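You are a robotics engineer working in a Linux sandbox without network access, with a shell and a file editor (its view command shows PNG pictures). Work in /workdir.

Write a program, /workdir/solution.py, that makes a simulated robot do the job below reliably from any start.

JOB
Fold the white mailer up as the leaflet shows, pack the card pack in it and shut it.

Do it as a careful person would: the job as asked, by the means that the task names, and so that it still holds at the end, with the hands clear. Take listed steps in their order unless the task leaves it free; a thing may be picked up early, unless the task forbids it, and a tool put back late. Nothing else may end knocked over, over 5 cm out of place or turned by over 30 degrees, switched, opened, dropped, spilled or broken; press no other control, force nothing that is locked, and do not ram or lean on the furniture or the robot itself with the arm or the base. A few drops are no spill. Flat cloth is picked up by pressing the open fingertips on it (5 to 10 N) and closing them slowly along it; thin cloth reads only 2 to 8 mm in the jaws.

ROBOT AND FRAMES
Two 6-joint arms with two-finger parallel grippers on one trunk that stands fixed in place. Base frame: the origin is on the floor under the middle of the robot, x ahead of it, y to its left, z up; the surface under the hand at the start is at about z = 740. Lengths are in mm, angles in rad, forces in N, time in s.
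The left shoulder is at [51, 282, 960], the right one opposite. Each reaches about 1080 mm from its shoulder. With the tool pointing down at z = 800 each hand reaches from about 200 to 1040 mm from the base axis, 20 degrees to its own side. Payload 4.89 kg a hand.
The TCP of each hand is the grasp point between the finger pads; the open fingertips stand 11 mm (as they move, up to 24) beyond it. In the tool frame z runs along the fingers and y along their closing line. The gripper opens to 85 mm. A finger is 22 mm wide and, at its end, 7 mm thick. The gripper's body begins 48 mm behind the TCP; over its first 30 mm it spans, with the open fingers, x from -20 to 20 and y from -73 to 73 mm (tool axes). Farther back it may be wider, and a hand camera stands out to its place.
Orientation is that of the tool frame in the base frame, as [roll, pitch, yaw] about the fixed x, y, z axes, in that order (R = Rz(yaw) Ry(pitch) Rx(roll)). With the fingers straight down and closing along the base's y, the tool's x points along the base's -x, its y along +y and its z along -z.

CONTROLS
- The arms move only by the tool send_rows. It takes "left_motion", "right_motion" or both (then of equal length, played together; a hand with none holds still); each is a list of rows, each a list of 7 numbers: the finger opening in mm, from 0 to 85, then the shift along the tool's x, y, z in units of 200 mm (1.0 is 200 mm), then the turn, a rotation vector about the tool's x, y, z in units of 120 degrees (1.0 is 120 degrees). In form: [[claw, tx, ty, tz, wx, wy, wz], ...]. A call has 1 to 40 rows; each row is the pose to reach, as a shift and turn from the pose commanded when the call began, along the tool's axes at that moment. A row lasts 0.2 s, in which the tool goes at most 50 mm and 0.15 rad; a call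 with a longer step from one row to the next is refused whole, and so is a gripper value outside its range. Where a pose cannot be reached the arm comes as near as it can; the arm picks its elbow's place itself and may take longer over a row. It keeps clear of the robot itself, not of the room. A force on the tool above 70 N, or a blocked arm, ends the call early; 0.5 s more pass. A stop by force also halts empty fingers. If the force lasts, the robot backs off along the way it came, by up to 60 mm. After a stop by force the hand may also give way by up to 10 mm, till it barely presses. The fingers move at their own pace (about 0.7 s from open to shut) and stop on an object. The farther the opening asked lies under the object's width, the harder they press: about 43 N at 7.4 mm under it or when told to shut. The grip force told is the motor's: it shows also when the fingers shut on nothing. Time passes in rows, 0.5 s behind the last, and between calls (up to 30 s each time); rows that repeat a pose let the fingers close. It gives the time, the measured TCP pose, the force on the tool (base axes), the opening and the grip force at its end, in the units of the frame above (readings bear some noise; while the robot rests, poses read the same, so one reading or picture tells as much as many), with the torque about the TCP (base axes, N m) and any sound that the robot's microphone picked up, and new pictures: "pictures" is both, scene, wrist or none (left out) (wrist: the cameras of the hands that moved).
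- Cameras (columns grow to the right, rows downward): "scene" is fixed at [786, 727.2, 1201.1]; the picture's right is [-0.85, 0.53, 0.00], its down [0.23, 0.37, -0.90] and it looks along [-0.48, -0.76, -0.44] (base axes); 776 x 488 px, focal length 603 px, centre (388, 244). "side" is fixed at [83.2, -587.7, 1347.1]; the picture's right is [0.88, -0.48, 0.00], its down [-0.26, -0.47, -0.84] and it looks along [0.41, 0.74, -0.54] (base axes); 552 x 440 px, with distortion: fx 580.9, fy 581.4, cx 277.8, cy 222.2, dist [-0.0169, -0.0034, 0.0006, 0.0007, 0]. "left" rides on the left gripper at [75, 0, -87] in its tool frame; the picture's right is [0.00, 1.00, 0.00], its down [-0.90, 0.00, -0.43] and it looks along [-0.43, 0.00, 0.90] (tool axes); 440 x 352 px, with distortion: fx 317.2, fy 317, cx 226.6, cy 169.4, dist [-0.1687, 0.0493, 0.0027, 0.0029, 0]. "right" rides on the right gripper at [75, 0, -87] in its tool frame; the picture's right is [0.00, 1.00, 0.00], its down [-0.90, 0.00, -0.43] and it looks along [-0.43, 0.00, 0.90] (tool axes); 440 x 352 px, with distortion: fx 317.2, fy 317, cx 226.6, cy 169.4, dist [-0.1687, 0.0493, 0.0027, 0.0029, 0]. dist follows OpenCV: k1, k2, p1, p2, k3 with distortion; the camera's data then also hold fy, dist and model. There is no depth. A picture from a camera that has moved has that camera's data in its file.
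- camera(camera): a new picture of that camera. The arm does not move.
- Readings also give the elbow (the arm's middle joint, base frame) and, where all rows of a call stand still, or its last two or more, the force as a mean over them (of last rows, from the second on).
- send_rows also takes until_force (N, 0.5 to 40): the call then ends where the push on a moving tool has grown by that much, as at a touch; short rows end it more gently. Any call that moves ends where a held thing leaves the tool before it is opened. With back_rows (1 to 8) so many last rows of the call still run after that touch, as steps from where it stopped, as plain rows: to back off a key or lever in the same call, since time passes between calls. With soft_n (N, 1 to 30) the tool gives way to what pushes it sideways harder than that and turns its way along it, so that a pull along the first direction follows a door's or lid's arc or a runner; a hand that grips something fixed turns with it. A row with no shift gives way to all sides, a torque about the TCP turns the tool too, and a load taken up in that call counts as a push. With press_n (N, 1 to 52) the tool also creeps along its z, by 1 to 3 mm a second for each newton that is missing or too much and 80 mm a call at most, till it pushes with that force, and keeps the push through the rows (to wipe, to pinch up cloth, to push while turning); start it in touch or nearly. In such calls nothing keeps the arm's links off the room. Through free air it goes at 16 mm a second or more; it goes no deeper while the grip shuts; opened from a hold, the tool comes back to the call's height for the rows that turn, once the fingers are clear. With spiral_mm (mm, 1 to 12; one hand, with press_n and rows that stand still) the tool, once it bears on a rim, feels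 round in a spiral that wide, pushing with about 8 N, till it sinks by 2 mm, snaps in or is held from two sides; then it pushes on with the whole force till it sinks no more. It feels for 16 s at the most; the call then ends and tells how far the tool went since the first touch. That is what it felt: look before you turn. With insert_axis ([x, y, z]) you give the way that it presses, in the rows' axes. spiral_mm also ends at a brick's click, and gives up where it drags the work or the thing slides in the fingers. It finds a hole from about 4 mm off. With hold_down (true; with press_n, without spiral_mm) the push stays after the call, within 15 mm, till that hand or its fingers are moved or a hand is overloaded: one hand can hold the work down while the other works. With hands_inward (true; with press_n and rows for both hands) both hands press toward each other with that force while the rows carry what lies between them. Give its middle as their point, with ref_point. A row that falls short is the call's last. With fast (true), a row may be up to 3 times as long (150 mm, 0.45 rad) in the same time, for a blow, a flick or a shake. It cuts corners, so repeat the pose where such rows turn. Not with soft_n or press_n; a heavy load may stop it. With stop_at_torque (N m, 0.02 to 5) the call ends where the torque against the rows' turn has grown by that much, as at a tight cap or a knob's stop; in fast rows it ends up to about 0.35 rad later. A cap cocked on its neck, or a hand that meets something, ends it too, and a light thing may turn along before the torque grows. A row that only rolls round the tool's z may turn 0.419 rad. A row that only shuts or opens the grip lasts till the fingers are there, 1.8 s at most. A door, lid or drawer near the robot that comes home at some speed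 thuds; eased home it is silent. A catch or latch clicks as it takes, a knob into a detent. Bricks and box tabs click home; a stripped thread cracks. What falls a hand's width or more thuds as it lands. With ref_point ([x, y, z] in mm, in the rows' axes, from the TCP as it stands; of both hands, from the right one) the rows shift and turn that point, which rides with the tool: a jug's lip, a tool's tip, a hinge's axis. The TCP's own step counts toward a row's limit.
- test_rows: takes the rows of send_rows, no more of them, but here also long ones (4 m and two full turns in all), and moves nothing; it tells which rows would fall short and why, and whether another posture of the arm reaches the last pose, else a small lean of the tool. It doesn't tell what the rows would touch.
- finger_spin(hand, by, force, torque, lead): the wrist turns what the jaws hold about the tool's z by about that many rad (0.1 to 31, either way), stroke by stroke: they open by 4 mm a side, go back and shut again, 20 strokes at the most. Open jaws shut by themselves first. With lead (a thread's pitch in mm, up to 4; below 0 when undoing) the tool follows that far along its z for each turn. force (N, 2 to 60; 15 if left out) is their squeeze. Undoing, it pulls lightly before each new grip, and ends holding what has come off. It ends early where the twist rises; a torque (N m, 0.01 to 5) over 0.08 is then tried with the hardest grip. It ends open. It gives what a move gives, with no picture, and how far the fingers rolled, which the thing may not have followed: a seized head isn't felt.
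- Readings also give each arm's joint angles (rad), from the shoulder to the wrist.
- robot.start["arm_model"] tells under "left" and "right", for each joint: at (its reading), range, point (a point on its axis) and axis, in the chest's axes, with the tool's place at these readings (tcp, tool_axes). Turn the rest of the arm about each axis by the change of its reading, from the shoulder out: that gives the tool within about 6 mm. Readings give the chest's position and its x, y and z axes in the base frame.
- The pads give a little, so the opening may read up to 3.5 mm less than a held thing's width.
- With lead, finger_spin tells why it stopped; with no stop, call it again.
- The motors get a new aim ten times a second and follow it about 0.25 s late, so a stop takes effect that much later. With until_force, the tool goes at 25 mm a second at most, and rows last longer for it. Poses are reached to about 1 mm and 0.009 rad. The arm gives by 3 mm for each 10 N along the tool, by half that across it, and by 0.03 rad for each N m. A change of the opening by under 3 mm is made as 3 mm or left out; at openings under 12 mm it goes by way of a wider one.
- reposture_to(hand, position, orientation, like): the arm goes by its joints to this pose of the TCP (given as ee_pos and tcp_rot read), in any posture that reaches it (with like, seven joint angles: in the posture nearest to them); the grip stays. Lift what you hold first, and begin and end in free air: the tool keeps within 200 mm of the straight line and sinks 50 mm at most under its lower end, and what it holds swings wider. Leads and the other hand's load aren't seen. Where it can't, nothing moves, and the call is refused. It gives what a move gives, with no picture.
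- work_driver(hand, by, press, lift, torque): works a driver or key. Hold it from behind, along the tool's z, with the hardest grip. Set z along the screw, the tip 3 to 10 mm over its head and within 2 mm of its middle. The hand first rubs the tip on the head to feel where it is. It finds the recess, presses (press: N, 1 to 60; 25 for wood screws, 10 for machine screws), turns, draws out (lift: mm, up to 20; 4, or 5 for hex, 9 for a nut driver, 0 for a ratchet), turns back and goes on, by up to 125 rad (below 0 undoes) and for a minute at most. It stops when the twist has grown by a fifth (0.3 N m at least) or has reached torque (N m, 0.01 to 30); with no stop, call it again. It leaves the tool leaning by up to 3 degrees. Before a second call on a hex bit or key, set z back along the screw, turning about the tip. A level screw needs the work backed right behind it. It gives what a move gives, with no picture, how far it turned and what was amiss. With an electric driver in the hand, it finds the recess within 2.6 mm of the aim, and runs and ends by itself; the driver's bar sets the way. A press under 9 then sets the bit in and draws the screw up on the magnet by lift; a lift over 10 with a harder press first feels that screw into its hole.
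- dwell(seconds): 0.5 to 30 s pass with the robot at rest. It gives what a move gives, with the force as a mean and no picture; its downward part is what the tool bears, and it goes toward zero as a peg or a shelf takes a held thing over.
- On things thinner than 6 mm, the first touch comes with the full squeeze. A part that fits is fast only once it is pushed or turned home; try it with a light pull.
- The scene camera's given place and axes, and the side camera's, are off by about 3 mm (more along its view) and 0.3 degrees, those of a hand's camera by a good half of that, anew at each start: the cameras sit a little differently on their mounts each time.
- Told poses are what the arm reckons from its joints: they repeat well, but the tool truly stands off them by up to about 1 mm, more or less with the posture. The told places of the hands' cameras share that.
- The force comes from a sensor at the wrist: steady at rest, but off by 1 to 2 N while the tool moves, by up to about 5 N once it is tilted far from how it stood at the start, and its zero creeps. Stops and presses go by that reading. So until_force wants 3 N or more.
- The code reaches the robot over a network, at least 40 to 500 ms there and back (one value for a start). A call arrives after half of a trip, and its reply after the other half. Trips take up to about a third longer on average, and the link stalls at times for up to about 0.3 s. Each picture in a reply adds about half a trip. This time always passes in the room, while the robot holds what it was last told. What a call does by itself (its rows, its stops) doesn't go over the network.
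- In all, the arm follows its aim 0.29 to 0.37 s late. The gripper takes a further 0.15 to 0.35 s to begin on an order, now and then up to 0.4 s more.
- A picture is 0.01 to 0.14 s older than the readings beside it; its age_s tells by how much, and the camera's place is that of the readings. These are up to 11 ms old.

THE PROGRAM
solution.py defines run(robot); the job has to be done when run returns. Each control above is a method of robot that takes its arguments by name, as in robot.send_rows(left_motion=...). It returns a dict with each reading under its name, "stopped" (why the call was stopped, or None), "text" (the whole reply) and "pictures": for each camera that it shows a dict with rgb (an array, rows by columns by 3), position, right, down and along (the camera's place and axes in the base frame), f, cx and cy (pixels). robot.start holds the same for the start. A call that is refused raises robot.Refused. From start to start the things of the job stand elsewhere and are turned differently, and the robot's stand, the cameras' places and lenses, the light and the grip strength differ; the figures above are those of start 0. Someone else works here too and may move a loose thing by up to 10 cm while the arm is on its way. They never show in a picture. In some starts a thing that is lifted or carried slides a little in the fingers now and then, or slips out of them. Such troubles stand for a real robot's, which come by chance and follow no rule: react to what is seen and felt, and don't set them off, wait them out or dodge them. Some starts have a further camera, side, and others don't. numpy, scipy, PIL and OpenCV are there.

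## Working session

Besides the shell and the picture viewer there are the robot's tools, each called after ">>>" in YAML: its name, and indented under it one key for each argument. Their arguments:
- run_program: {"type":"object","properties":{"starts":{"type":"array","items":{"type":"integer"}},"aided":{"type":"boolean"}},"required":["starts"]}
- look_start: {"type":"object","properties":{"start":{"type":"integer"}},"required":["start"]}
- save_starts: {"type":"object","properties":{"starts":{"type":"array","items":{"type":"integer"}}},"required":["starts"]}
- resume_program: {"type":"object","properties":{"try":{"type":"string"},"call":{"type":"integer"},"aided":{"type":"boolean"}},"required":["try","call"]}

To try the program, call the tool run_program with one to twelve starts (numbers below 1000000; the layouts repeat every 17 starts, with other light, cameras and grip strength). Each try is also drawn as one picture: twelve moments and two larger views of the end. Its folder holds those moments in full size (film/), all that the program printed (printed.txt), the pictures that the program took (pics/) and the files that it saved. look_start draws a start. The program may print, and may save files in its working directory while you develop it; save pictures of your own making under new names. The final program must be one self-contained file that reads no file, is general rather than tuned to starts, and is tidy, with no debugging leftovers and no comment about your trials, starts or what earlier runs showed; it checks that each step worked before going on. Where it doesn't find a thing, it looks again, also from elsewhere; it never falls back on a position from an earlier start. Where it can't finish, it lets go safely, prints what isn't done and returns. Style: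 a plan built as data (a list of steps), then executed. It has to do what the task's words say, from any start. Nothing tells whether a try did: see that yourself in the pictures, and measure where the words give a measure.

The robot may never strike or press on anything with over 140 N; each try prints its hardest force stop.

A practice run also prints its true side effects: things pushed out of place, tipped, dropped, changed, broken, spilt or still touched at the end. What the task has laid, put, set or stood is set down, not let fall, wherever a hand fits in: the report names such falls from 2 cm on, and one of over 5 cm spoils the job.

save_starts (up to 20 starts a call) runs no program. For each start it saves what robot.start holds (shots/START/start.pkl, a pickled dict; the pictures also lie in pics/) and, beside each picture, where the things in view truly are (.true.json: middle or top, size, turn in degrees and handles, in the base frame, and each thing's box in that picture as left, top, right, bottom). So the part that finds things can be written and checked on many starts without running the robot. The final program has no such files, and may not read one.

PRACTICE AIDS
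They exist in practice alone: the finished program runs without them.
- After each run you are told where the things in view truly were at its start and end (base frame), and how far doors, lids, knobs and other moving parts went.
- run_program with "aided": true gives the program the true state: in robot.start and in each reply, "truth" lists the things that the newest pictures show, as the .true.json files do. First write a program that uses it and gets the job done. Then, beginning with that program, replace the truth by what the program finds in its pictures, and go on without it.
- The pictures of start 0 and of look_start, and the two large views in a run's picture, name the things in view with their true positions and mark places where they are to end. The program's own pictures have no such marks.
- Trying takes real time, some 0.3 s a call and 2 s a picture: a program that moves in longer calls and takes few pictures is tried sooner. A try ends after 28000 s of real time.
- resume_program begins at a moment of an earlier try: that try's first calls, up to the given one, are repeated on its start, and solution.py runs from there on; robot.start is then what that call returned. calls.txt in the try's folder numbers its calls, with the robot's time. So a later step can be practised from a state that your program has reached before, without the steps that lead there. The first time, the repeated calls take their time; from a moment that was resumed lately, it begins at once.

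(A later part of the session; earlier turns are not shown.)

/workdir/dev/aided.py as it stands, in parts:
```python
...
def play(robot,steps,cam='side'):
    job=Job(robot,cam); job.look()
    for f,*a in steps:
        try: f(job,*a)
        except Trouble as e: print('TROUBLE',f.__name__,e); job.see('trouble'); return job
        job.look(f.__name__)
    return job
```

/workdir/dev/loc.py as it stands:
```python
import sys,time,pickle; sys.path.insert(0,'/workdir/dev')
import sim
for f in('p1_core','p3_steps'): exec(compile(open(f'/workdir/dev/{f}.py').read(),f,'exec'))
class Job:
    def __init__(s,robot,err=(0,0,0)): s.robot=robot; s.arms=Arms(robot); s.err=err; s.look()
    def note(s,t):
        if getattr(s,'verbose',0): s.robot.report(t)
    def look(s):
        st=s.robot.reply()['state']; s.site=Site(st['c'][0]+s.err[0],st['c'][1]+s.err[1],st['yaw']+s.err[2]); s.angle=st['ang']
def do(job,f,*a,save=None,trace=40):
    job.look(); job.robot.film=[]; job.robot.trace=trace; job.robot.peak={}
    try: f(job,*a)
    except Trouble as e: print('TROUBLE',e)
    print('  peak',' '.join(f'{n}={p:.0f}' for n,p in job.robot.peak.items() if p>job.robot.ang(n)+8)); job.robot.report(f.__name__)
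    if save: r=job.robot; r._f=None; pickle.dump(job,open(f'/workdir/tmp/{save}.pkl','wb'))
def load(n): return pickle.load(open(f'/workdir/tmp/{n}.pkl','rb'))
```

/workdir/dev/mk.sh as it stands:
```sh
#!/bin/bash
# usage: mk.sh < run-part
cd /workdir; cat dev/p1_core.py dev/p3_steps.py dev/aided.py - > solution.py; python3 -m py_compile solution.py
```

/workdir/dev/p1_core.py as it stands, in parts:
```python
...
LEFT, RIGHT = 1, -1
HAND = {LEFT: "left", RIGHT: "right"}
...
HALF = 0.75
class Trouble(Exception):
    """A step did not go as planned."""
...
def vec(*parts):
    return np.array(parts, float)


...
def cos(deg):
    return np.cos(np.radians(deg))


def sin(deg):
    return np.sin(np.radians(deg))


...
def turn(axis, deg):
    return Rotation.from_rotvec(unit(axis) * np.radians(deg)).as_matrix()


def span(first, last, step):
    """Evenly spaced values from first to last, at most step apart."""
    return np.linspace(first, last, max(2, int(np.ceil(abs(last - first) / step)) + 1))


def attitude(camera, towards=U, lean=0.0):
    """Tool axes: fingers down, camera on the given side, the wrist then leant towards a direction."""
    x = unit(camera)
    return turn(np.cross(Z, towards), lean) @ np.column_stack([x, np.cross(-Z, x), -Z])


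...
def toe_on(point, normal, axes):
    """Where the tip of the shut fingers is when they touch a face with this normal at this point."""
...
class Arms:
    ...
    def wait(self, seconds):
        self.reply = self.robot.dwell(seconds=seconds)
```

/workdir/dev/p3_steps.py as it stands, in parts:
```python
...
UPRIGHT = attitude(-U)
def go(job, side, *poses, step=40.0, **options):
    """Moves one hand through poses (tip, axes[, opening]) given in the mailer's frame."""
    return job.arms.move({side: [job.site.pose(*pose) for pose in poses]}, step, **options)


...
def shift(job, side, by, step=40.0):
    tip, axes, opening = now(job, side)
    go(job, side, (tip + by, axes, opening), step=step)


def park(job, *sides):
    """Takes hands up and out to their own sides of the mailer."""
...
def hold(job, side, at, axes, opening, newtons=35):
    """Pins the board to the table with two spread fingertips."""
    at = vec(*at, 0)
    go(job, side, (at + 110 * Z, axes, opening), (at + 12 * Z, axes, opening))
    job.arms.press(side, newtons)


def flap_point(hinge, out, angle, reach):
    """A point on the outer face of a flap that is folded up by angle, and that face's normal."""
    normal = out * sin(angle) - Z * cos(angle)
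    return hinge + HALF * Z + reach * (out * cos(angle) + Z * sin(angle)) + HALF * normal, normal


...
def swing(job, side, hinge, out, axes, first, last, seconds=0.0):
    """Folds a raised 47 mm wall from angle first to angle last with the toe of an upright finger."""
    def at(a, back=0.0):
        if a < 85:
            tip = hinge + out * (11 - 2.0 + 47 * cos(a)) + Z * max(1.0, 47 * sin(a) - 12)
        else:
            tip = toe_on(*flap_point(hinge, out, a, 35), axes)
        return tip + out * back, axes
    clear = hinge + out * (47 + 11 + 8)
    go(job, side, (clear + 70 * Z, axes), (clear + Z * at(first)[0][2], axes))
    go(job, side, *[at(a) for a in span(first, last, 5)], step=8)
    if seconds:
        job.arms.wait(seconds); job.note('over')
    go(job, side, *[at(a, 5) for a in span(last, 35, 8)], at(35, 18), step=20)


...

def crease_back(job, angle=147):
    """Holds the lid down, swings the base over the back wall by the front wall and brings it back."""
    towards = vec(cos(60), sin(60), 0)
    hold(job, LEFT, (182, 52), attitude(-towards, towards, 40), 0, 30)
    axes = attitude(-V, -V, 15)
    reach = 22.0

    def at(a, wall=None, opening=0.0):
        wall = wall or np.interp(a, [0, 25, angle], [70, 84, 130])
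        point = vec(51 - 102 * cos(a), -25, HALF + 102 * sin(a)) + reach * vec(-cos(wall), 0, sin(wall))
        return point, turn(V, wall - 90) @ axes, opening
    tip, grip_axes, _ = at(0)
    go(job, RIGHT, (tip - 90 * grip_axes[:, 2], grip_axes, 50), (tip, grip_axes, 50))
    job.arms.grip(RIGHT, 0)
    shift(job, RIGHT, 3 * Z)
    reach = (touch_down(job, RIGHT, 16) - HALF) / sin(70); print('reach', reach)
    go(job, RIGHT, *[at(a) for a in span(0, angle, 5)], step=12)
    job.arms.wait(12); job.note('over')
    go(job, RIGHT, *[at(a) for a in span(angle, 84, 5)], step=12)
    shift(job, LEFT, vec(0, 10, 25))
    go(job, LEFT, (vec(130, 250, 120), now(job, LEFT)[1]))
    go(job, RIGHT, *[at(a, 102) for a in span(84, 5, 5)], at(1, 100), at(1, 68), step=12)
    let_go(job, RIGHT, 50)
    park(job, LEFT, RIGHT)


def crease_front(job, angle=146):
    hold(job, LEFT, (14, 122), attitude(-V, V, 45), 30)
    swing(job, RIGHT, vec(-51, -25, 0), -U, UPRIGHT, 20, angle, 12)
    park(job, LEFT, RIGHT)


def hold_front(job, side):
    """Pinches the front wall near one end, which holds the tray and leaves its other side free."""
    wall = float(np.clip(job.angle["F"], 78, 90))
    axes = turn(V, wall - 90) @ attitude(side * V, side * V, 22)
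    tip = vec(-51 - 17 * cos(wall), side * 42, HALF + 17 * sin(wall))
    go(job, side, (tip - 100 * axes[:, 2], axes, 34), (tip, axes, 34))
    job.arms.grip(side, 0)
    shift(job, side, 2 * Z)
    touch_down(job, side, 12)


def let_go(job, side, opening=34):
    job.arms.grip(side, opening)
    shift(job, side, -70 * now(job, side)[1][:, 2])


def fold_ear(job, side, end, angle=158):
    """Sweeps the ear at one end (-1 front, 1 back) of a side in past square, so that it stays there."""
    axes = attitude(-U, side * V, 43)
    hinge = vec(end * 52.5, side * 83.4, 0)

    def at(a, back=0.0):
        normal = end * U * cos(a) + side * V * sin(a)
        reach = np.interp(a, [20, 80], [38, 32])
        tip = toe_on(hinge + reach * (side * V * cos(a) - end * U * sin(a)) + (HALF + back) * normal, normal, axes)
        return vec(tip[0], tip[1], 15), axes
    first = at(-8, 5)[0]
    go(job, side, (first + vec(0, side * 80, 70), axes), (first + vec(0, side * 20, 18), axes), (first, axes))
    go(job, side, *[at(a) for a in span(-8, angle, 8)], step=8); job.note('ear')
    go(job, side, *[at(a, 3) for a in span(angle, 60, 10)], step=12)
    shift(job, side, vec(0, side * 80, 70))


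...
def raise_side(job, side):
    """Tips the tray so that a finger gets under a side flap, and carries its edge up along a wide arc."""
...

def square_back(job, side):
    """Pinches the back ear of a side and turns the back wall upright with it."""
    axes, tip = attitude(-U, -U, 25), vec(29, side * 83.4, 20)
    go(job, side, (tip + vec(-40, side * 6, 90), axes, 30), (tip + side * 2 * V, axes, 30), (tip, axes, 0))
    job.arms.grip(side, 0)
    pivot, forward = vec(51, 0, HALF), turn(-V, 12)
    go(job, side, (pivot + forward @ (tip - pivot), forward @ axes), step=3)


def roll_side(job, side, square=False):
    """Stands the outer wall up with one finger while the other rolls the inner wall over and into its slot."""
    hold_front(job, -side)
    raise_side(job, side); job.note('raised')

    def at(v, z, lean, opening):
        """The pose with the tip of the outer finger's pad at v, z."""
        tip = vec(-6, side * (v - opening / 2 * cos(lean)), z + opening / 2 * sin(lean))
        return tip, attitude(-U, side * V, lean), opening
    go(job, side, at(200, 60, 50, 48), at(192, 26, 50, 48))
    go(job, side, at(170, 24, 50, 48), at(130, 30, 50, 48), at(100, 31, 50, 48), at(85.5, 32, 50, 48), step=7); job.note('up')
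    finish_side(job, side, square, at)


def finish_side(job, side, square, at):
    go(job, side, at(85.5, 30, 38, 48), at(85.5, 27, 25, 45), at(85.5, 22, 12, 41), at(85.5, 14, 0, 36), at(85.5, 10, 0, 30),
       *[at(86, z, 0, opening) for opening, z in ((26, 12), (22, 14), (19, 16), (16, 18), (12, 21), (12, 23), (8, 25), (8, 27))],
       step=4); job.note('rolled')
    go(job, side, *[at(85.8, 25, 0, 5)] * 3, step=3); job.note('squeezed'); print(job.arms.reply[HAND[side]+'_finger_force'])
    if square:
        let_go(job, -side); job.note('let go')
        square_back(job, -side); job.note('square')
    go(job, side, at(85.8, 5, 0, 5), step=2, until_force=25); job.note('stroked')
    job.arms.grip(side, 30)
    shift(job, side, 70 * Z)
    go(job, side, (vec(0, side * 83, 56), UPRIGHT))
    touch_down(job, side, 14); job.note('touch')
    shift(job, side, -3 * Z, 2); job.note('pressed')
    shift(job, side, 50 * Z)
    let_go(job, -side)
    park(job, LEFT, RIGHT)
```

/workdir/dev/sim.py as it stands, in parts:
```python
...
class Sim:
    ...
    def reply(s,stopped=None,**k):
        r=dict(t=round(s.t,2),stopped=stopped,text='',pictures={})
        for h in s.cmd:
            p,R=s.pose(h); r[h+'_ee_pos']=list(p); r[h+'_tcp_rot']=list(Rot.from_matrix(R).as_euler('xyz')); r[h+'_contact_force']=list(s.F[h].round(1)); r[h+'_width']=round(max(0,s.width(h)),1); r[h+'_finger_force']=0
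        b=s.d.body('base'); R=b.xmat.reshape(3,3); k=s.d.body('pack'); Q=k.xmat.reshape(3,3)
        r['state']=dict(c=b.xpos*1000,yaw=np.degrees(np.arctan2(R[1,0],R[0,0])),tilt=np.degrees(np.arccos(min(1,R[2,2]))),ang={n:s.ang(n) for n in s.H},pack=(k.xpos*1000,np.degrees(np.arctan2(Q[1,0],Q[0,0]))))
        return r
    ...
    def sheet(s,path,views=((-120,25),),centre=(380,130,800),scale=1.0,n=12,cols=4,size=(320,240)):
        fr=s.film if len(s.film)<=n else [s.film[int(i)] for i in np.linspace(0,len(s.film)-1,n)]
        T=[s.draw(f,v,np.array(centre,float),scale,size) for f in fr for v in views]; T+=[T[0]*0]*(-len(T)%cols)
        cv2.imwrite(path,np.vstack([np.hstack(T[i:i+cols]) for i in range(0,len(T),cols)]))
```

```bash
cd /workdir
python3 - <<'EOF'
s=open('/workdir/dev/p3_steps.py').read()
a=s.index("def crease_front"); b=s.index("def hold_front")
s=s[:a]+'''def overbend(job, end, angle):
    """Presses the front (-1) or back (1) wall far over the base and holds it there so that it stays upright."""
    axes = attitude(-V, U, 30) if end > 0 else UPRIGHT
    hinge = vec(end * 51, -20, 0)
    if end < 0:
        return swing(job, RIGHT, hinge, -U, axes, 20, angle, 12)

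    def at(a, back=0.0):
        return toe_on(*flap_point(hinge, U, a, 35), axes) + back * U, axes
    behind = at(90, 58)[0]
    aside = behind + vec(0, -170, 50)
    go(job, RIGHT, (aside + 50 * Z, attitude(-V)), (aside, axes), (behind + 10 * Z, axes))
    go(job, RIGHT, *[at(a) for a in span(90, angle, 5)], step=8)
    job.arms.wait(12); job.note('over')
    go(job, RIGHT, *[at(a, 3) for a in span(angle, 90, 8)], (behind, axes), step=12)
    go(job, RIGHT, (aside, axes), (aside + 50 * Z, attitude(-V)))
    park(job, RIGHT)


def crease_walls(job, back=155, front=155):
    hold(job, LEFT, (0, 124), attitude(-V, V, 45), 30)
    overbend(job, 1, back); job.note('back')
    overbend(job, -1, front); job.note('front')
    park(job, LEFT, RIGHT)


'''+s[b:]
s=s.replace("first = at(-8, 5)[0]","first = at(-35, 5)[0]").replace("span(-8, angle, 8)","span(-35, angle, 8)")
s=s.replace("def crease_back(job, angle=147)","def crease_back(job, angle=142)").replace("    job.arms.wait(12); job.note('over')\n    go(job, RIGHT, *[at(a) for a in span(angle, 84, 5)]","    job.note('over')\n    go(job, RIGHT, *[at(a) for a in span(angle, 84, 5)]")
a=s.index("def square_back"); b=s.index("def roll_side")
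s=s[:a]+s[b:]
s=s.replace("""    if square:
        let_go(job, -side); job.note('let go')
        square_back(job, -side); job.note('square')
""","").replace("def roll_side(job, side, square=False)","def roll_side(job, side)").replace("    finish_side(job, side, square, at)\n\n\ndef finish_side(job, side, square, at):\n","")
s=s.replace("go(job, side, at(85.8, 5, 0, 5), step=2, until_force=25)","go(job, side, at(85.8, 8, 0, 5), step=2)").replace("; print(job.arms.reply[HAND[side]+'_finger_force'])","")
open('/workdir/dev/p3_steps.py','w').write(s)
EOF
cat > tmp/t1.py <<'EOF'
exec(open('dev/loc.py').read())
job=Job(sim.Sim(mupad=0.8)); park(job,LEFT,RIGHT)
do(job,start_front); do(job,crease_back,save='cb'); do(job,crease_walls,save='cf'); job.robot.sheet('tmp/b.png',views=((-100,15),),centre=(400,100,820),scale=0.7,n=20,cols=5,size=(280,200))
do(job,fold_ears,RIGHT);do(job,fold_ears,LEFT,save='ears')
EOF
time python3 tmp/t1.py
```

```text
  peak F=110
[start_front] t=35 c=[360.1 130. ] yaw=0.0 tilt=0 | F=59 | latched
     hits La_pad>base:10.0 Lb_pad>base:11.2 Ra_pad>table:1.8 Rb_pad>table:1.6 Rb_pad>F:4.6 Ra_pad>F:1.7
     near {'room': (31, 'righta_kn', 'beam', 12.6), 'hh': (19, 'left_cam', 'right_aux', 28.2)}
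reach 22.15726003233699
  peak F=100 B=141 Lid=9
[crease_back] t=69 c=[368.9 133.1] yaw=0.3 tilt=0 | F=48 B=76 | latched
     hits Lb_pad>Lid:19.3 La_pad>Lid:20.7 Ra_pad>F:38.2 Rb_pad>F:32.8 La_kn>lfe:0.2
     near {'room': (14, 'leftb_kn', 'leaflet', 38.6)}
  peak F=151 B=145 lfe=0 rfe=0
[crease_walls] t=112 c=[366.9 133.1] yaw=-0.5 tilt=0 | F=85 B=79 lfe=-49 lbe=-4 rfe=-49 rbe=-4 | latched
     hits La_pad>lO:9.7 La_pad>lT:7.1 Lb_pad>lO:12.6 Lb_pad>lT:9.6 Ra_kn>Lid:0.2 Ra_back>B:2.0 Ra_pad>B:13.6 Rb_pad>B:5.5 Rb_pad>F:10.7 Ra_pad>F:9.0
  peak lfe=0 rfe=0 rbe=150
[fold_ears] t=147 c=[365.7 133.1] yaw=-0.5 tilt=0 | F=85 B=79 lfe=-49 lbe=-4 rfe=-49 rbe=83 | latched
     hits La_pad>F:20.8 Lb_pad>F:20.6 Ra_pad>rfe:39.5 Rb_pad>rfe:15.1 Ra_back>rfe:1.2 Ra_kn>rW:4.2 Ra_pad>rbe:2.2 Ra_back>rbe:1.7
     near {'room': (32, 'right_cam', 'beam', 121.6)}
  peak lfe=0 lbe=145 rfe=0
[fold_ears] t=183 c=[365.8 132.8] yaw=-0.6 tilt=0 | F=85 B=79 lfe=-52 lbe=80 rfe=-49 rbe=83 | latched
     hits Ra_pad>F:39.0 Rb_pad>F:25.1 La_pad>lfe:11.4 Lb_pad>lfe:46.0 Lb_kn>lW:2.9 Lb_pad>lbe:1.7 Lb_back>lbe:1.7
     near {'room': (31, 'left_cam', 'beam', 156.6)}
real	1m25.759s
user	1m25.753s
sys	0m0.092s
```

View /workdir/tmp/b.png

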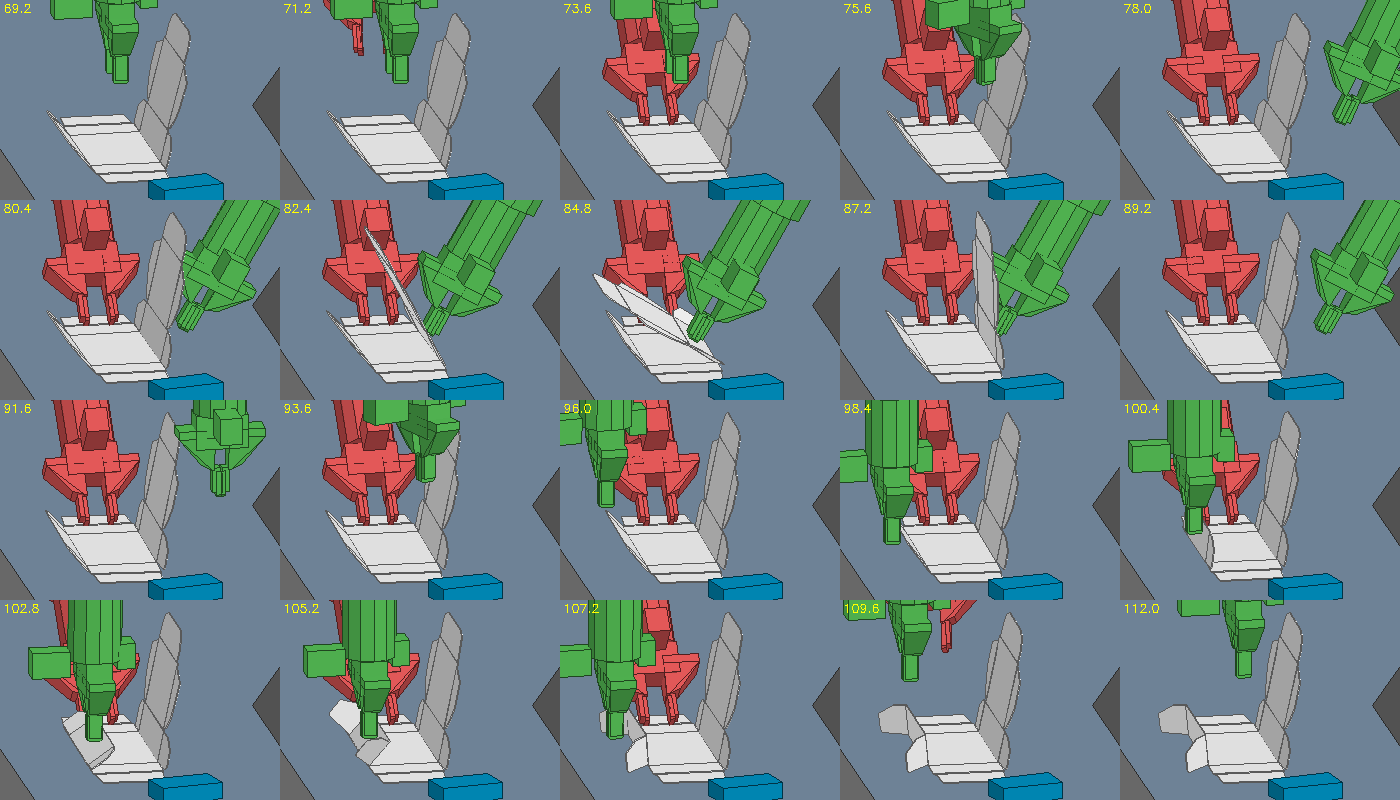

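```bash
cd /workdir && dev/mk.sh <<'EOF'

def run(robot):
    play(robot,[(crease_walls,),(fold_ears,RIGHT),(fold_ears,LEFT),(roll_side,RIGHT),(roll_side,LEFT)])
EOF
```

```text
(no output)
```

>>> resume_program:
  try: "019_start13"
  call: 34
  aided: true

```text
start 13: the program ran to its end; ended at 382 s after 123 calls; force stops 0; side effects: none; picture: runs/030_start13/film.png
truly, at the start (base frame, mm): white mailer middle [439.0, 173.0, 741.0], turned -93.0 degrees; card pack middle [502.0, -143.0, 752.0], turned -71.0 degrees; white mailer inside top [443.0, 173.0, 742.0], turned -93.0 degrees; white mailer right lid wing middle [584.0, 71.0, 741.0], turned to 0.0 degrees (shut 90.0, open 0.0); white mailer right back ear middle [506.0, 64.0, 741.0], turned to 0.0 degrees (shut 90.0, open 0.0); white mailer right inner wall middle [431.0, 13.0, 741.0], turned to 0.0 degrees (shut 90.0, open 0.0); white mailer left inner wall middle [447.0, 333.0, 741.0], turned to 0.0 degrees (shut 90.0, open 0.0); white mailer right wall top middle [432.0, 38.0, 741.0], turned to -0.0 degrees (shut 90.0, open 0.0); white mailer left wall top middle [446.0, 308.0, 741.0], turned to -0.0 degrees (shut 90.0, open 0.0); white mailer left back ear middle [517.0, 274.0, 741.0], turned to 0.0 degrees (shut 90.0, open 0.0); white mailer right outer wall middle [433.0, 64.0, 741.0], turned to -0.0 degrees (shut 90.0, open 0.0); mailer leaflet middle [818.0, 147.0, 873.0], turned -109.0 degrees; white mailer tuck flap middle [657.0, 162.0, 741.0], turned to -0.0 degrees (shut 90.0, open 0.0); white mailer left outer wall middle [444.0, 282.0, 741.0], turned to -0.0 degrees (shut 90.0, open 0.0); white mailer lid middle [586.0, 166.0, 741.0], turned to -0.0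 degrees (shut 90.0, open 0.0); white mailer left lid wing middle [593.0, 260.0, 741.0], turned to 0.0 degrees (shut 90.0, open 0.0)
truly, at the end (base frame, mm): white mailer middle [440.0, 173.0, 741.0], turned -93.0 degrees; card pack middle [502.0, -143.0, 752.0], turned -71.0 degrees; white mailer inside top [444.0, 173.0, 742.0], turned -93.0 degrees; white mailer right lid wing middle [489.0, 76.0, 840.0], turned to 0.1 degrees (shut 90.0, open 0.0); white mailer left lid wing middle [500.0, 265.0, 840.0], turned to 0.4 degrees (shut 90.0, open 0.0); white mailer right wall top middle [435.0, 90.0, 788.0], turned to 81.9 degrees (shut 90.0, open 0.0); white mailer left wall top middle [445.0, 257.0, 788.0], turned to 88.5 degrees (shut 90.0, open 0.0); white mailer right outer wall middle [435.0, 88.0, 765.0], turned to 89.4 degrees (shut 90.0, open 0.0); white mailer left outer wall middle [445.0, 259.0, 765.0], turned to 89.4 degrees (shut 90.0, open 0.0); white mailer right inner wall middle [436.0, 93.0, 766.0], turned to 97.2 degrees (shut 90.0, open 0.0); white mailer left inner wall middle [445.0, 254.0, 765.0], turned to 90.6 degrees (shut 90.0, open 0.0); white mailer right back ear middle [465.0, 88.0, 764.0], turned to 89.4 degrees (shut 90.0, open 0.0); white mailer left back ear middle [475.0, 255.0, 764.0], turned to 89.4 degrees (shut 90.0, open 0.0); white mailer tuck flap middle [496.0, 170.0, 908.0], turned to 0.4 degrees (shut 90.0, open 0.0); white mailer lid middle [494.0, 170.0, 838.0], turned to 0.5 degrees (shut 90.0, open 0.0); white mailer front wall middle [389.0, 176.0, 764.0], turned to 89.7 degrees (shut 90.0, open 0.0)
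truly, parts that move: white mailer right lid wing turns from 90 (shut) to 0 (open) degrees: 0 at the start, 0 to 0.2 on the way, 0.1 at the end; white mailer right back ear turns from 90 (shut) to 0 (open) degrees: 0 at the start, -13.3 to 154.3 on the way, 89.4 at the end; white mailer right inner wall turns from 90 (shut) to 0 (open) degrees: 0 at the start, 0 to 107.6 on the way, 97.2 at the end; white mailer left inner wall turns from 90 (shut) to 0 (open) degrees: 0 at the start, 0 to 102.9 on the way, 90.6 at the end; white mailer right wall top turns from 90 (shut) to 0 (open) degrees: -0 at the start, -0 to 83.1 on the way, 81.9 at the end; white mailer left wall top turns from 90 (shut) to 0 (open) degrees: -0 at the start, -0 to 88.5 on the way, 88.5 at the end; white mailer left back ear turns from 90 (shut) to 0 (open) degrees: 0 at the start, -13.3 to 156.3 on the way, 89.4 at the end; white mailer right outer wall turns from 90 (shut) to 0 (open) degrees: -0 at the start, -3.8 to 90.6 on the way, 89.4 at the end
e=85 rfe=85 lbe=82 rbe=81 lO=6 rO=9 rT=5 rI=4 F [0 0 0] [ 2 -2  1] w 2 0
[14 raised] t=282 [440.0, 174.0, 741.0] -3.0 F=90 B=81 lfe=85 rfe=86 lbe=82 rbe=81 rO=43 F [0 0 1] [ 2 -1  2] w 2 0
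[15 up] t=290 [440.0, 175.0, 741.0] -3.0 F=90 B=80 lfe=85 rfe=90 lbe=82 rbe=90 rO=91 rT=33 rI=25 F [0 2 0] [ 4 -2  1] w 2 48
[16 rolled] t=295 [441.0, 175.0, 745.0] -3.0 F=92 B=83 lfe=85 rfe=90 lbe=82 rbe=90 rO=90 rT=72 rI=107 F [0 3 2] [ 0 -3 -2] w 2 7
[17 squeezed] t=298 [440.0, 174.0, 744.0] -3.0 F=92 B=83 lfe=85 rfe=90 lbe=82 rbe=90 rO=90 rT=73 rI=108 F [1 2 1] [-1 -2  0] w 2 6
[18 stroked] t=301 [440.0, 175.0, 741.0] -3.0 F=90 B=83 lfe=85 rfe=90 lbe=82 rbe=90 rO=90 rT=76 rI=104 F [ 0  2 -2] [ 0 -2  6] w 2 6
[19 touch] t=308 [440.0, 175.0, 741.0] -3.0 F=90 B=83 lfe=85 rfe=90 lbe=82 rbe=89 rO=90 rT=81 rI=98 F [0 0 1] [ 0 -2  2] w 2 0
[20 pressed] t=310 [440.0, 175.0, 741.0] -3.0 F=90 B=83 lfe=85 rfe=90 lbe=82 rbe=90 rO=90 rT=83 rI=96 F [0 0 0] [ 0 -2  7] w 2 0
[21 roll_side] t=318 [440.0, 175.0, 741.0] -3.0 lfe=85 rfe=89 lbe=82 rbe=89 rO=89 rT=83 rI=96 F [0 0 0] [ 0 -2  0] w 34 0
[22 under] t=335 [441.0, 173.0, 751.0] -3.0 F=90 B=83 lfe=85 rfe=89 lbe=82 rbe=89 lO=8 rO=89 lT=4 rT=82 lI=4 rI=97 F [0 1 1] [ 3 -2  2] w 0 2
[23 raised] t=344 [440.0, 174.0, 741.0] -3.0 F=90 B=83 lfe=86 rfe=89 lbe=82 rbe=89 lO=43 rO=89 rT=82 rI=97 F [0 1 1] [ 2 -1  2] w 0 2
[24 up] t=352 [440.0, 173.0, 741.0] -3.0 F=90 B=83 lfe=90 rfe=89 lbe=90 rbe=89 lO=90 rO=89 lT=33 rT=82 lI=24 rI=97 F [0 1 2] [ 2 -3  1] w 48 2
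[25 rolled] t=358 [441.0, 174.0, 745.0] -3.0 F=92 B=84 lfe=90 rfe=90 lbe=89 rbe=89 lO=90 rO=89 lT=77 rT=82 lI=103 rI=97 F [-1  0 -1] [4 0 2] w 7 2 stopped in row 20 (left hand): the held thing left the tool; the commanded pose is now the measured onet: 358.3
[26 squeezed] t=361 [441.0, 174.0, 744.0] -3.0 F=91 B=84 lfe=90 rfe=89 lbe=89 rbe=89 lO=90 rO=89 lT=78 rT=82 lI=102 rI=97 F [-2 -3  1] [4 2 1] w 7 2
[27 stroked] t=364 [440.0, 174.0, 741.0] -3.0 F=90 B=84 lfe=89 rfe=89 lbe=89 rbe=89 lO=90 rO=89 lT=83 rT=82 lI=97 rI=97 F [ 0 -4  6] [ 2  1 -2] w 6 2
[28 touch] t=372 [440.0, 173.0, 741.0] -3.0 F=90 lfe=89 rfe=89 lbe=89 rbe=89 lO=89 rO=89 lT=88 rT=82 lI=91 rI=97 F [0 0 0] [ 2 -1  1] w 0 2 heard: click
[29 pressed] t=373 [440.0, 173.0, 741.0] -3.0 F=90 lfe=89 rfe=89 lbe=89 rbe=89 lO=90 rO=89 lT=88 rT=82 lI=91 rI=97 F [-2  0  8] [ 2 -1  0] w 0 2
[30 roll_side] t=381 [440.0, 173.0, 741.0] -3.0 lfe=89 rfe=89 lbe=89 rbe=89 lO=89 rO=89 lT=88 rT=82 lI=91 rI=97 F [ 0 -1  0] [0 0 0] w 0 34
```

```bash
cd /workdir && head -13 runs/030_start13/printed.txt; grep -n camera runs/030_start13/calls.txt | tr '\n' ' '
```

```text
[1 look] t=96 [444.0, 173.0, 741.0] -2.0  F [0 0 0] [0 0 0] w 0 50
[2 over] t=127 [439.0, 173.0, 741.0] -4.0 F=46 B=147 lbe=-13 rbe=-13 lT=2 F [-4  0 35] [ 3 -3  3] w 31 0
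[3 back] t=138 [439.0, 174.0, 741.0] -4.0 F=46 B=87 lT=2 F [-1 -1 33] [0 0 1] w 31 0
[4 over] t=161 [443.0, 174.0, 741.0] -3.0 F=155 B=87 lfe=-37 rfe=-37 lT=3 F [ 0  2 36] [-3  0  5] w 31 0
[5 front] t=166 [443.0, 174.0, 741.0] -3.0 F=93 B=87 lfe=-18 rfe=-18 lT=3 F [ 0  2 36] [ 0 -1  0] w 31 0
[6 crease_walls] t=172 [442.0, 174.0, 741.0] -3.0 lfe=-18 rfe=-18 F [0 0 0] [ 0 -1  0] w 30 0 stopped in row 3 (left hand): the held thing left the tool; the commanded pose is now the measured onet: 172.1
[7 ear] t=189 [441.0, 173.0, 741.0] -3.0 F=90 B=86 lfe=-18 rfe=161 F [-1  1  1] [ 3 -1  2] w 2 0
[8 ear] t=203 [442.0, 174.0, 741.0] -3.0 F=90 B=80 lfe=-18 rfe=85 rbe=154 F [0 0 1] [ 3 -2  1] w 2 0
[9 fold_ears] t=214 [441.0, 173.0, 741.0] -3.0 lfe=-18 rfe=85 rbe=81 F [0 0 0] [0 0 0] w 34 0
[10 ear] t=231 [440.0, 174.0, 741.0] -3.0 F=90 B=80 lfe=162 rfe=85 rbe=81 F [-1  1  1] [ 1 -2  1] w 0 2
[11 ear] t=245 [440.0, 173.0, 741.0] -3.0 F=90 B=81 lfe=85 rfe=85 lbe=156 rbe=81 F [0 1 2] [ 2 -2  1] w 0 2
[12 fold_ears] t=256 [440.0, 174.0, 741.0] -3.0 lfe=85 rfe=85 lbe=82 rbe=81 F [0 0 0] [0 0 0] w 0 34
[13 under] t=273 [440.0, 175.0, 751.0] -3.0 F=90 B=81 lfe=85 rfe=85 lbe=82 rbe=81 lO=6 rO=9 rT=5 rI=4 F [0 0 0] [ 2 -2  1] w 2 0
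1:1 0.2 s camera 3:3 2.9 s camera 17:17 41.9 s camera 26:26 76.7 s camera 34:34 96.1 s camera 35:35 96.4 s camera 41:41 127.3 s camera 45:45 138.6 s camera 49:49 161.3 s camera 51:51 166.1 s camera 54:54 172.3 s camera 61:61 189.6 s camera 66:66 203.1 s camera 72:72 214.2 s camera 79:79 231.7 s camera 84:84 245.0 s camera 90:90 256.6 s camera 98:98 273.4 s camera 102:102 282.0 s camera 105:105 290.3 s camera 107:107 295.6 s camera 109:109 298.1 s camera 111:111 301.2 s camera 116:116 308.8 s camera 118:118 310.4 s camera 123:123 318.4 s camera 131:131 335.2 s camera 135:135 344.0 s camera 138:138 352.4 s camera 141:141 358.6 s camera 143:143 361.2 s camera 145:145 364.3 s camera 150:150 371.9 s camera 152:152 373.5 s camera 157:157 381.7 s camera 
```

```bash
cd /workdir
python3 - <<'EOF'
s=open('/workdir/dev/p3_steps.py').read()
a=s.index("def overbend"); b=s.index("def hold_front")
s=s[:a]+'''def crease_front(job, angle=150):
    hold(job, LEFT, (14, 122), attitude(-V, V, 45), 30)
    swing(job, RIGHT, vec(-51, -25, 0), -U, UPRIGHT, 20, angle, 12)
    park(job, LEFT, RIGHT)


'''+s[b:]
s=s.replace("first = at(-35, 5)[0]","first = at(-18, 5)[0]").replace("span(-35, angle, 8)","span(-18, angle, 8)")
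s=s.replace("def crease_back(job, angle=142)","def crease_back(job, angle=151)").replace("    job.note('over')\n    go(job, RIGHT, *[at(a) for a in span(angle, 84, 5)]","    job.arms.wait(15); job.note('over')\n    go(job, RIGHT, *[at(a) for a in span(angle, 84, 5)]")
b=s.index("def roll_side")
s=s[:b]+'''def square_back(job, side):
    """Nudges the back wall forward until its ears meet the base; otherwise they block the rolled wall."""
    axes = turn(V, 20) @ attitude(-U, side * V, 48)
    behind = vec(84, side * 66, 30)
    aside = behind + vec(10, side * 100, 40)
    go(job, side, (aside + 40 * Z, axes), (aside, axes), (behind, axes))
    if not go(job, side, (behind - 32 * U, axes), step=2, until_force=3.5):
        raise Trouble("the finger did not meet the back wall")
    job.note('nudged')
    go(job, side, (behind, axes), (aside, axes), (aside + vec(-60, side * 50, 50), axes))


'''+s[b:]
s=s.replace("def roll_side(job, side):","def roll_side(job, side, first=False):").replace("    raise_side(job, side); job.note('raised')","    if first:\n        square_back(job, side); job.note('square')\n    raise_side(job, side); job.note('raised')").replace("tip = vec(-6, side * (v - opening","tip = vec(-10, side * (v - opening")
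open('/workdir/dev/p3_steps.py','w').write(s)
EOF
dev/mk.sh <<'EOF'

def run(robot):
    play(robot,[(roll_side,RIGHT,True),(roll_side,LEFT)])
EOF
```

```text
(no output)
```

>>> resume_program:
  try: "019_start13"
  call: 80
  aided: true

```text
start 13: the program ran to its end; ended at 351 s after 72 calls; force stops 0; side effects: none; picture: runs/031_start13/film.png
truly, at the start (base frame, mm): white mailer middle [439.0, 173.0, 741.0], turned -93.0 degrees; card pack middle [502.0, -143.0, 752.0], turned -71.0 degrees; white mailer inside top [443.0, 173.0, 742.0], turned -93.0 degrees; white mailer right lid wing middle [584.0, 71.0, 741.0], turned to 0.0 degrees (shut 90.0, open 0.0); white mailer right back ear middle [506.0, 64.0, 741.0], turned to 0.0 degrees (shut 90.0, open 0.0); white mailer right inner wall middle [431.0, 13.0, 741.0], turned to 0.0 degrees (shut 90.0, open 0.0); white mailer left inner wall middle [447.0, 333.0, 741.0], turned to 0.0 degrees (shut 90.0, open 0.0); white mailer right wall top middle [432.0, 38.0, 741.0], turned to -0.0 degrees (shut 90.0, open 0.0); white mailer left wall top middle [446.0, 308.0, 741.0], turned to -0.0 degrees (shut 90.0, open 0.0); white mailer left back ear middle [517.0, 274.0, 741.0], turned to 0.0 degrees (shut 90.0, open 0.0); white mailer right outer wall middle [433.0, 64.0, 741.0], turned to -0.0 degrees (shut 90.0, open 0.0); mailer leaflet middle [818.0, 147.0, 873.0], turned -109.0 degrees; white mailer tuck flap middle [657.0, 162.0, 741.0], turned to -0.0 degrees (shut 90.0, open 0.0); white mailer left outer wall middle [444.0, 282.0, 741.0], turned to -0.0 degrees (shut 90.0, open 0.0); white mailer lid middle [586.0, 166.0, 741.0], turned to -0.0 degrees (shut 90.0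, open 0.0); white mailer left lid wing middle [593.0, 260.0, 741.0], turned to 0.0 degrees (shut 90.0, open 0.0)
truly, at the end (base frame, mm): white mailer middle [442.0, 174.0, 741.0], turned -91.0 degrees; card pack middle [502.0, -143.0, 752.0], turned -71.0 degrees; white mailer inside top [446.0, 174.0, 742.0], turned -91.0 degrees; white mailer left lid wing middle [510.0, 267.0, 839.0], turned to 0.4 degrees (shut 90.0, open 0.0); white mailer right lid wing middle [507.0, 78.0, 839.0], turned to 0.1 degrees (shut 90.0, open 0.0); white mailer right inner wall middle [440.0, 69.0, 791.0], turned to 70.6 degrees (shut 90.0, open 0.0); white mailer left inner wall middle [444.0, 279.0, 790.0], turned to 71.9 degrees (shut 90.0, open 0.0); white mailer right wall top middle [440.0, 52.0, 774.0], turned to 30.0 degrees (shut 90.0, open 0.0); white mailer left wall top middle [444.0, 296.0, 774.0], turned to 30.6 degrees (shut 90.0, open 0.0); white mailer right outer wall middle [440.0, 70.0, 756.0], turned to 40.8 degrees (shut 90.0, open 0.0); white mailer left outer wall middle [444.0, 278.0, 756.0], turned to 40.1 degrees (shut 90.0, open 0.0); white mailer right front ear middle [407.0, 89.0, 767.0], turned to 84.1 degrees (shut 90.0, open 0.0); white mailer left front ear middle [409.0, 260.0, 767.0], turned to 84.5 degrees (shut 90.0, open 0.0); white mailer left back ear middle [477.0, 260.0, 766.0], turned to 81.5 degrees (shut 90.0, open 0.0); white mailer right back ear middle [474.0, 87.0, 766.0], turned to 81.8 degrees (shut 90.0, open 0.0); white mailer tuck flap middle [519.0, 172.0, 906.0], turned to 0.4 degrees (shut 90.0, open 0.0)
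truly, parts that move: white mailer right lid wing turns from 90 (shut) to 0 (open) degrees: 0 at the start, 0 to 0.2 on the way, 0.1 at the end; white mailer right back ear turns from 90 (shut) to 0 (open) degrees: 0 at the start, 0 to 155.8 on the way, 81.8 at the end; white mailer right inner wall turns from 90 (shut) to 0 (open) degrees: 0 at the start, 0 to 124 on the way, 70.6 at the end; white mailer left inner wall turns from 90 (shut) to 0 (open) degrees: 0 at the start, 0 to 122.1 on the way, 71.9 at the end; white mailer right wall top turns from 90 (shut) to 0 (open) degrees: -0 at the start, -0 to 58.2 on the way, 30 at the end; white mailer left wall top turns from 90 (shut) to 0 (open) degrees: -0 at the start, -0 to 58.1 on the way, 30.6 at the end; white mailer left back ear turns from 90 (shut) to 0 (open) degrees: 0 at the start, 0 to 154.4 on the way, 81.5 at the end; white mailer right outer wall turns from 90 (shut) to 0 (open) degrees: -0 at the start, -0 to 94 on the way, 40.8 at the end
=85 rfe=84 lbe=82 rbe=82 F [0 1 0] [ 4 -2  1] w 2 0
[4 under] t=243 [443.0, 174.0, 751.0] -1.0 F=78 B=85 lfe=84 rfe=84 lbe=81 rbe=82 lO=7 rO=8 rT=5 rI=4 F [0 1 1] [ 3 -1  0] w 2 0
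[5 raised] t=252 [444.0, 173.0, 741.0] -1.0 F=78 B=83 lfe=84 rfe=84 lbe=81 rbe=82 rO=44 F [0 1 0] [ 2 -1  0] w 2 0
[6 up] t=260 [444.0, 173.0, 741.0] -1.0 F=78 B=81 lfe=84 rfe=108 lbe=81 rbe=115 rO=94 rT=27 rI=25 F [ 0  2 -1] [ 4 -3  2] w 2 48
[7 rolled] t=266 [444.0, 172.0, 747.0] -1.0 F=80 B=77 lfe=84 rfe=90 lbe=81 rbe=90 lO=3 rO=90 rT=50 rI=123 F [-1  3  5] [ 0 -4 -4] w 2 10
[8 squeezed] t=267 [444.0, 172.0, 747.0] -1.0 F=80 B=78 lfe=84 rfe=90 lbe=81 rbe=90 lO=3 rO=90 rT=54 rI=124 F [0 3 6] [ 0 -4 -3] w 2 7
[9 stroked] t=270 [444.0, 174.0, 742.0] -1.0 F=80 B=80 lfe=84 rfe=90 lbe=81 rbe=90 rO=90 rT=58 rI=121 F [2 3 2] [-1 -5 11] w 2 7
[10 touch] t=278 [444.0, 173.0, 741.0] -1.0 F=78 B=80 lfe=84 rfe=84 lbe=81 rbe=82 rO=33 rT=35 rI=87 F [0 0 0] [ 0 -2  2] w 2 0
[11 pressed] t=280 [443.0, 173.0, 741.0] -1.0 F=78 B=80 lfe=84 rfe=85 lbe=81 rbe=82 rO=33 rT=35 rI=88 F [0 0 0] [-1 -2  7] w 2 0
[12 roll_side] t=288 [443.0, 173.0, 741.0] -1.0 lfe=84 rfe=84 lbe=81 rbe=82 rO=41 rT=30 rI=71 F [0 0 0] [ 0 -1  0] w 34 0
[13 under] t=305 [442.0, 173.0, 752.0] -1.0 F=78 B=80 lfe=84 rfe=84 lbe=81 rbe=82 lO=8 rO=41 lT=4 rT=30 lI=4 rI=71 F [0 1 0] [ 2 -1  2] w 0 2
[14 raised] t=314 [442.0, 174.0, 741.0] -1.0 F=78 B=80 lfe=85 rfe=84 lbe=82 rbe=82 lO=44 rO=41 rT=30 rI=71 F [0 0 0] [ 3 -1  2] w 0 2
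[15 up] t=322 [443.0, 173.0, 741.0] -1.0 F=78 B=79 lfe=114 rfe=84 lbe=117 rbe=82 lO=95 rO=41 lT=26 rT=30 lI=24 rI=71 F [0 1 2] [ 2 -2  1] w 48 2
[16 rolled] t=328 [443.0, 176.0, 748.0] -1.0 F=79 B=79 lfe=89 rfe=84 lbe=89 rbe=82 lO=90 rO=41 lT=56 rT=30 lI=118 rI=71 F [ 0  2 -5] [ 2 -4  6] w 10 2
[17 squeezed] t=330 [443.0, 175.0, 748.0] -1.0 F=80 B=80 lfe=90 rfe=84 lbe=90 rbe=82 lO=90 rO=41 lT=58 rT=30 lI=120 rI=71 F [-1  3 -3] [ 3 -3  5] w 8 2
[18 stroked] t=333 [442.0, 173.0, 742.0] -1.0 F=81 B=81 lfe=90 rfe=84 lbe=90 rbe=82 lO=90 rO=41 lT=58 rT=30 lI=122 rI=71 F [-1  0  8] [4 0 1] w 6 2
[19 touch] t=341 [442.0, 174.0, 741.0] -1.0 F=78 lfe=84 rfe=84 lbe=82 rbe=82 lO=32 rO=41 lT=36 rT=30 lI=87 rI=71 F [ 0 -1  1] [ 2 -1  2] w 0 2
[20 pressed] t=343 [442.0, 174.0, 741.0] -1.0 F=78 lfe=84 rfe=84 lbe=82 rbe=82 lO=32 rO=41 lT=36 rT=30 lI=87 rI=71 F [-2  0  8] [3 0 0] w 0 2
[21 roll_side] t=351 [442.0, 174.0, 741.0] -1.0 lfe=84 rfe=84 lbe=82 rbe=82 lO=40 rO=41 lT=31 rT=30 lI=72 rI=71 F [0 0 0] [ 0 -1  0] w 0 34
```

```bash
cd /workdir && head -5 runs/031_start13/printed.txt; sed -n '/^def hold_front/,$p' dev/p3_steps.py
```

```text
[1 look] t=216 [446.0, 173.0, 741.0] -1.0 lfe=85 rfe=84 lbe=82 rbe=82 F [0 0 0] [0 1 0] w 0 34
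[2 nudged] t=232 [443.0, 173.0, 741.0] -2.0 F=78 B=92 lfe=85 rfe=84 lbe=82 rbe=82 F [-1  1  0] [ 4 -2  1] w 2 0
[3 square] t=235 [443.0, 173.0, 741.0] -1.0 F=78 B=86 lfe=85 rfe=84 lbe=82 rbe=82 F [0 1 0] [ 4 -2  1] w 2 0
[4 under] t=243 [443.0, 174.0, 751.0] -1.0 F=78 B=85 lfe=84 rfe=84 lbe=81 rbe=82 lO=7 rO=8 rT=5 rI=4 F [0 1 1] [ 3 -1  0] w 2 0
[5 raised] t=252 [444.0, 173.0, 741.0] -1.0 F=78 B=83 lfe=84 rfe=84 lbe=81 rbe=82 rO=44 F [0 1 0] [ 2 -1  0] w 2 0
def hold_front(job, side):
    """Pinches the front wall near one end, which holds the tray and leaves its other side free."""
    wall = float(np.clip(job.angle["F"], 78, 90))
    axes = turn(V, wall - 90) @ attitude(side * V, side * V, 22)
    tip = vec(-51 - 17 * cos(wall), side * 42, HALF + 17 * sin(wall))
    go(job, side, (tip - 100 * axes[:, 2], axes, 34), (tip, axes, 34))
    job.arms.grip(side, 0)
    shift(job, side, 2 * Z)
    touch_down(job, side, 12)


def let_go(job, side, opening=34):
    job.arms.grip(side, opening)
    shift(job, side, -70 * now(job, side)[1][:, 2])


def fold_ear(job, side, end, angle=158):
    """Sweeps the ear at one end (-1 front, 1 back) of a side in past square, so that it stays there."""
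    axes = attitude(-U, side * V, 43)
    hinge = vec(end * 52.5, side * 83.4, 0)

    def at(a, back=0.0):
        normal = end * U * cos(a) + side * V * sin(a)
        reach = np.interp(a, [20, 80], [38, 32])
        tip = toe_on(hinge + reach * (side * V * cos(a) - end * U * sin(a)) + (HALF + back) * normal, normal, axes)
        return vec(tip[0], tip[1], 15), axes
    first = at(-18, 5)[0]
    go(job, side, (first + vec(0, side * 80, 70), axes), (first + vec(0, side * 20, 18), axes), (first, axes))
    go(job, side, *[at(a) for a in span(-18, angle, 8)], step=8); job.note('ear')
    go(job, side, *[at(a, 3) for a in span(angle, 60, 10)], step=12)
    shift(job, side, vec(0, side * 80, 70))


def fold_ears(job, side):
    hold_front(job, -side)
    fold_ear(job, side, -1)
    fold_ear(job, side, 1)
    let_go(job, -side)
    park(job, LEFT, RIGHT)


def raise_side(job, side):
    """Tips the tray so that a finger gets under a side flap, and carries its edge up along a wide arc."""
    def at(a, radius):
        lean = np.interp(a, [30, 60], [35, 12])
        face = radius * vec(0, side * cos(a), sin(a)) + vec(-10, side * 85.8, 0)
        axes = attitude(-side * V, side * V, lean)
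        return face - 11 * axes[:, 0] + 15 * axes[:, 2], axes
    tip, axes, _ = level = now(job, -side)
    pivot, roll = vec(0, -side * 86.5, 0), turn(side * U, 7)
    go(job, -side, (pivot + roll @ (tip - pivot), roll @ axes), step=4)
    first, lifted = at(17, 118), at(27, 96)
    go(job, side, (first[0] + 90 * Z, first[1]), first)
    go(job, side, at(17, 100), at(19, 96), at(23, 95), lifted, step=5); job.note('under')
    job.arms.move({-side: [job.site.pose(*level)], side: [job.site.pose(*at(29, 92))]}, step=3)
    go(job, side, *[at(a, np.interp(a, [29, 60, 92], [92, 88, 86])) for a in span(29, 92, 4)], step=7)
    go(job, side, at(75, 88), at(55, 95), at(45, 125), step=15)


def square_back(job, side):
    """Nudges the back wall forward until its ears meet the base; otherwise they block the rolled wall."""
    axes = turn(V, 20) @ attitude(-U, side * V, 48)
    behind = vec(84, side * 66, 30)
    aside = behind + vec(10, side * 100, 40)
    go(job, side, (aside + 40 * Z, axes), (aside, axes), (behind, axes))
    if not go(job, side, (behind - 32 * U, axes), step=2, until_force=3.5):
        raise Trouble("the finger did not meet the back wall")
    job.note('nudged')
    go(job, side, (behind, axes), (aside, axes), (aside + vec(-60, side * 50, 50), axes))


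def roll_side(job, side, first=False):
    """Stands the outer wall up with one finger while the other rolls the inner wall over and into its slot."""
    hold_front(job, -side)
    if first:
        square_back(job, side); job.note('square')
    raise_side(job, side); job.note('raised')

    def at(v, z, lean, opening):
        """The pose with the tip of the outer finger's pad at v, z."""
        tip = vec(-10, side * (v - opening / 2 * cos(lean)), z + opening / 2 * sin(lean))
        return tip, attitude(-U, side * V, lean), opening
    go(job, side, at(200, 60, 50, 48), at(192, 26, 50, 48))
    go(job, side, at(170, 24, 50, 48), at(130, 30, 50, 48), at(100, 31, 50, 48), at(85.5, 32, 50, 48), step=7); job.note('up')
    go(job, side, at(85.5, 30, 38, 48), at(85.5, 27, 25, 45), at(85.5, 22, 12, 41), at(85.5, 14, 0, 36), at(85.5, 10, 0, 30),
       *[at(86, z, 0, opening) for opening, z in ((26, 12), (22, 14), (19, 16), (16, 18), (12, 21), (12, 23), (8, 25), (8, 27))],
       step=4); job.note('rolled')
    go(job, side, *[at(85.8, 25, 0, 5)] * 3, step=3); job.note('squeezed')
    go(job, side, at(85.8, 8, 0, 5), step=2); job.note('stroked')
    job.arms.grip(side, 30)
    shift(job, side, 70 * Z)
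    go(job, side, (vec(0, side * 83, 56), UPRIGHT))
    touch_down(job, side, 14); job.note('touch')
    shift(job, side, -3 * Z, 2); job.note('pressed')
    shift(job, side, 50 * Z)
    let_go(job, -side)
    park(job, LEFT, RIGHT)
```

```bash
cd /workdir && python3 - <<'EOF'
s=open('/workdir/dev/p3_steps.py').read()
s=s.replace("""    wall = float(np.clip(job.angle["F"], 78, 90))
    axes = turn(V, wall - 90) @ attitude(side * V, side * V, 22)
    tip = vec(-51 - 17 * cos(wall), side * 42, HALF + 17 * sin(wall))
""","""    axes = turn(V, -1) @ attitude(side * V, side * V, 22)
    tip = vec(-51.3, side * 42, 17.75)
""")
s=s.replace("""    if first:
        square_back(job, side); job.note('square')
    raise_side(job, side); job.note('raised')
""","""    raise_side(job, side); job.note('raised')
    if first:
        square_back(job, side); job.note('square')
""")
s=s.replace("""    go(job, side, (aside + 40 * Z, axes), (aside, axes), (behind, axes))
""","""    shift(job, side, 40 * Z)
    go(job, side, (aside + vec(0, side * 20, 50), axes), (aside, axes), (behind, axes))
""").replace("(aside + vec(-60, side * 50, 50), axes))","(aside + vec(-20, side * 50, 40), axes))")
open('/workdir/dev/p3_steps.py','w').write(s)
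EOF
dev/mk.sh <<'EOF'

def run(robot):
    play(robot,[(roll_side,RIGHT,True),(roll_side,LEFT)])
EOF
```

```text
(no output)
```

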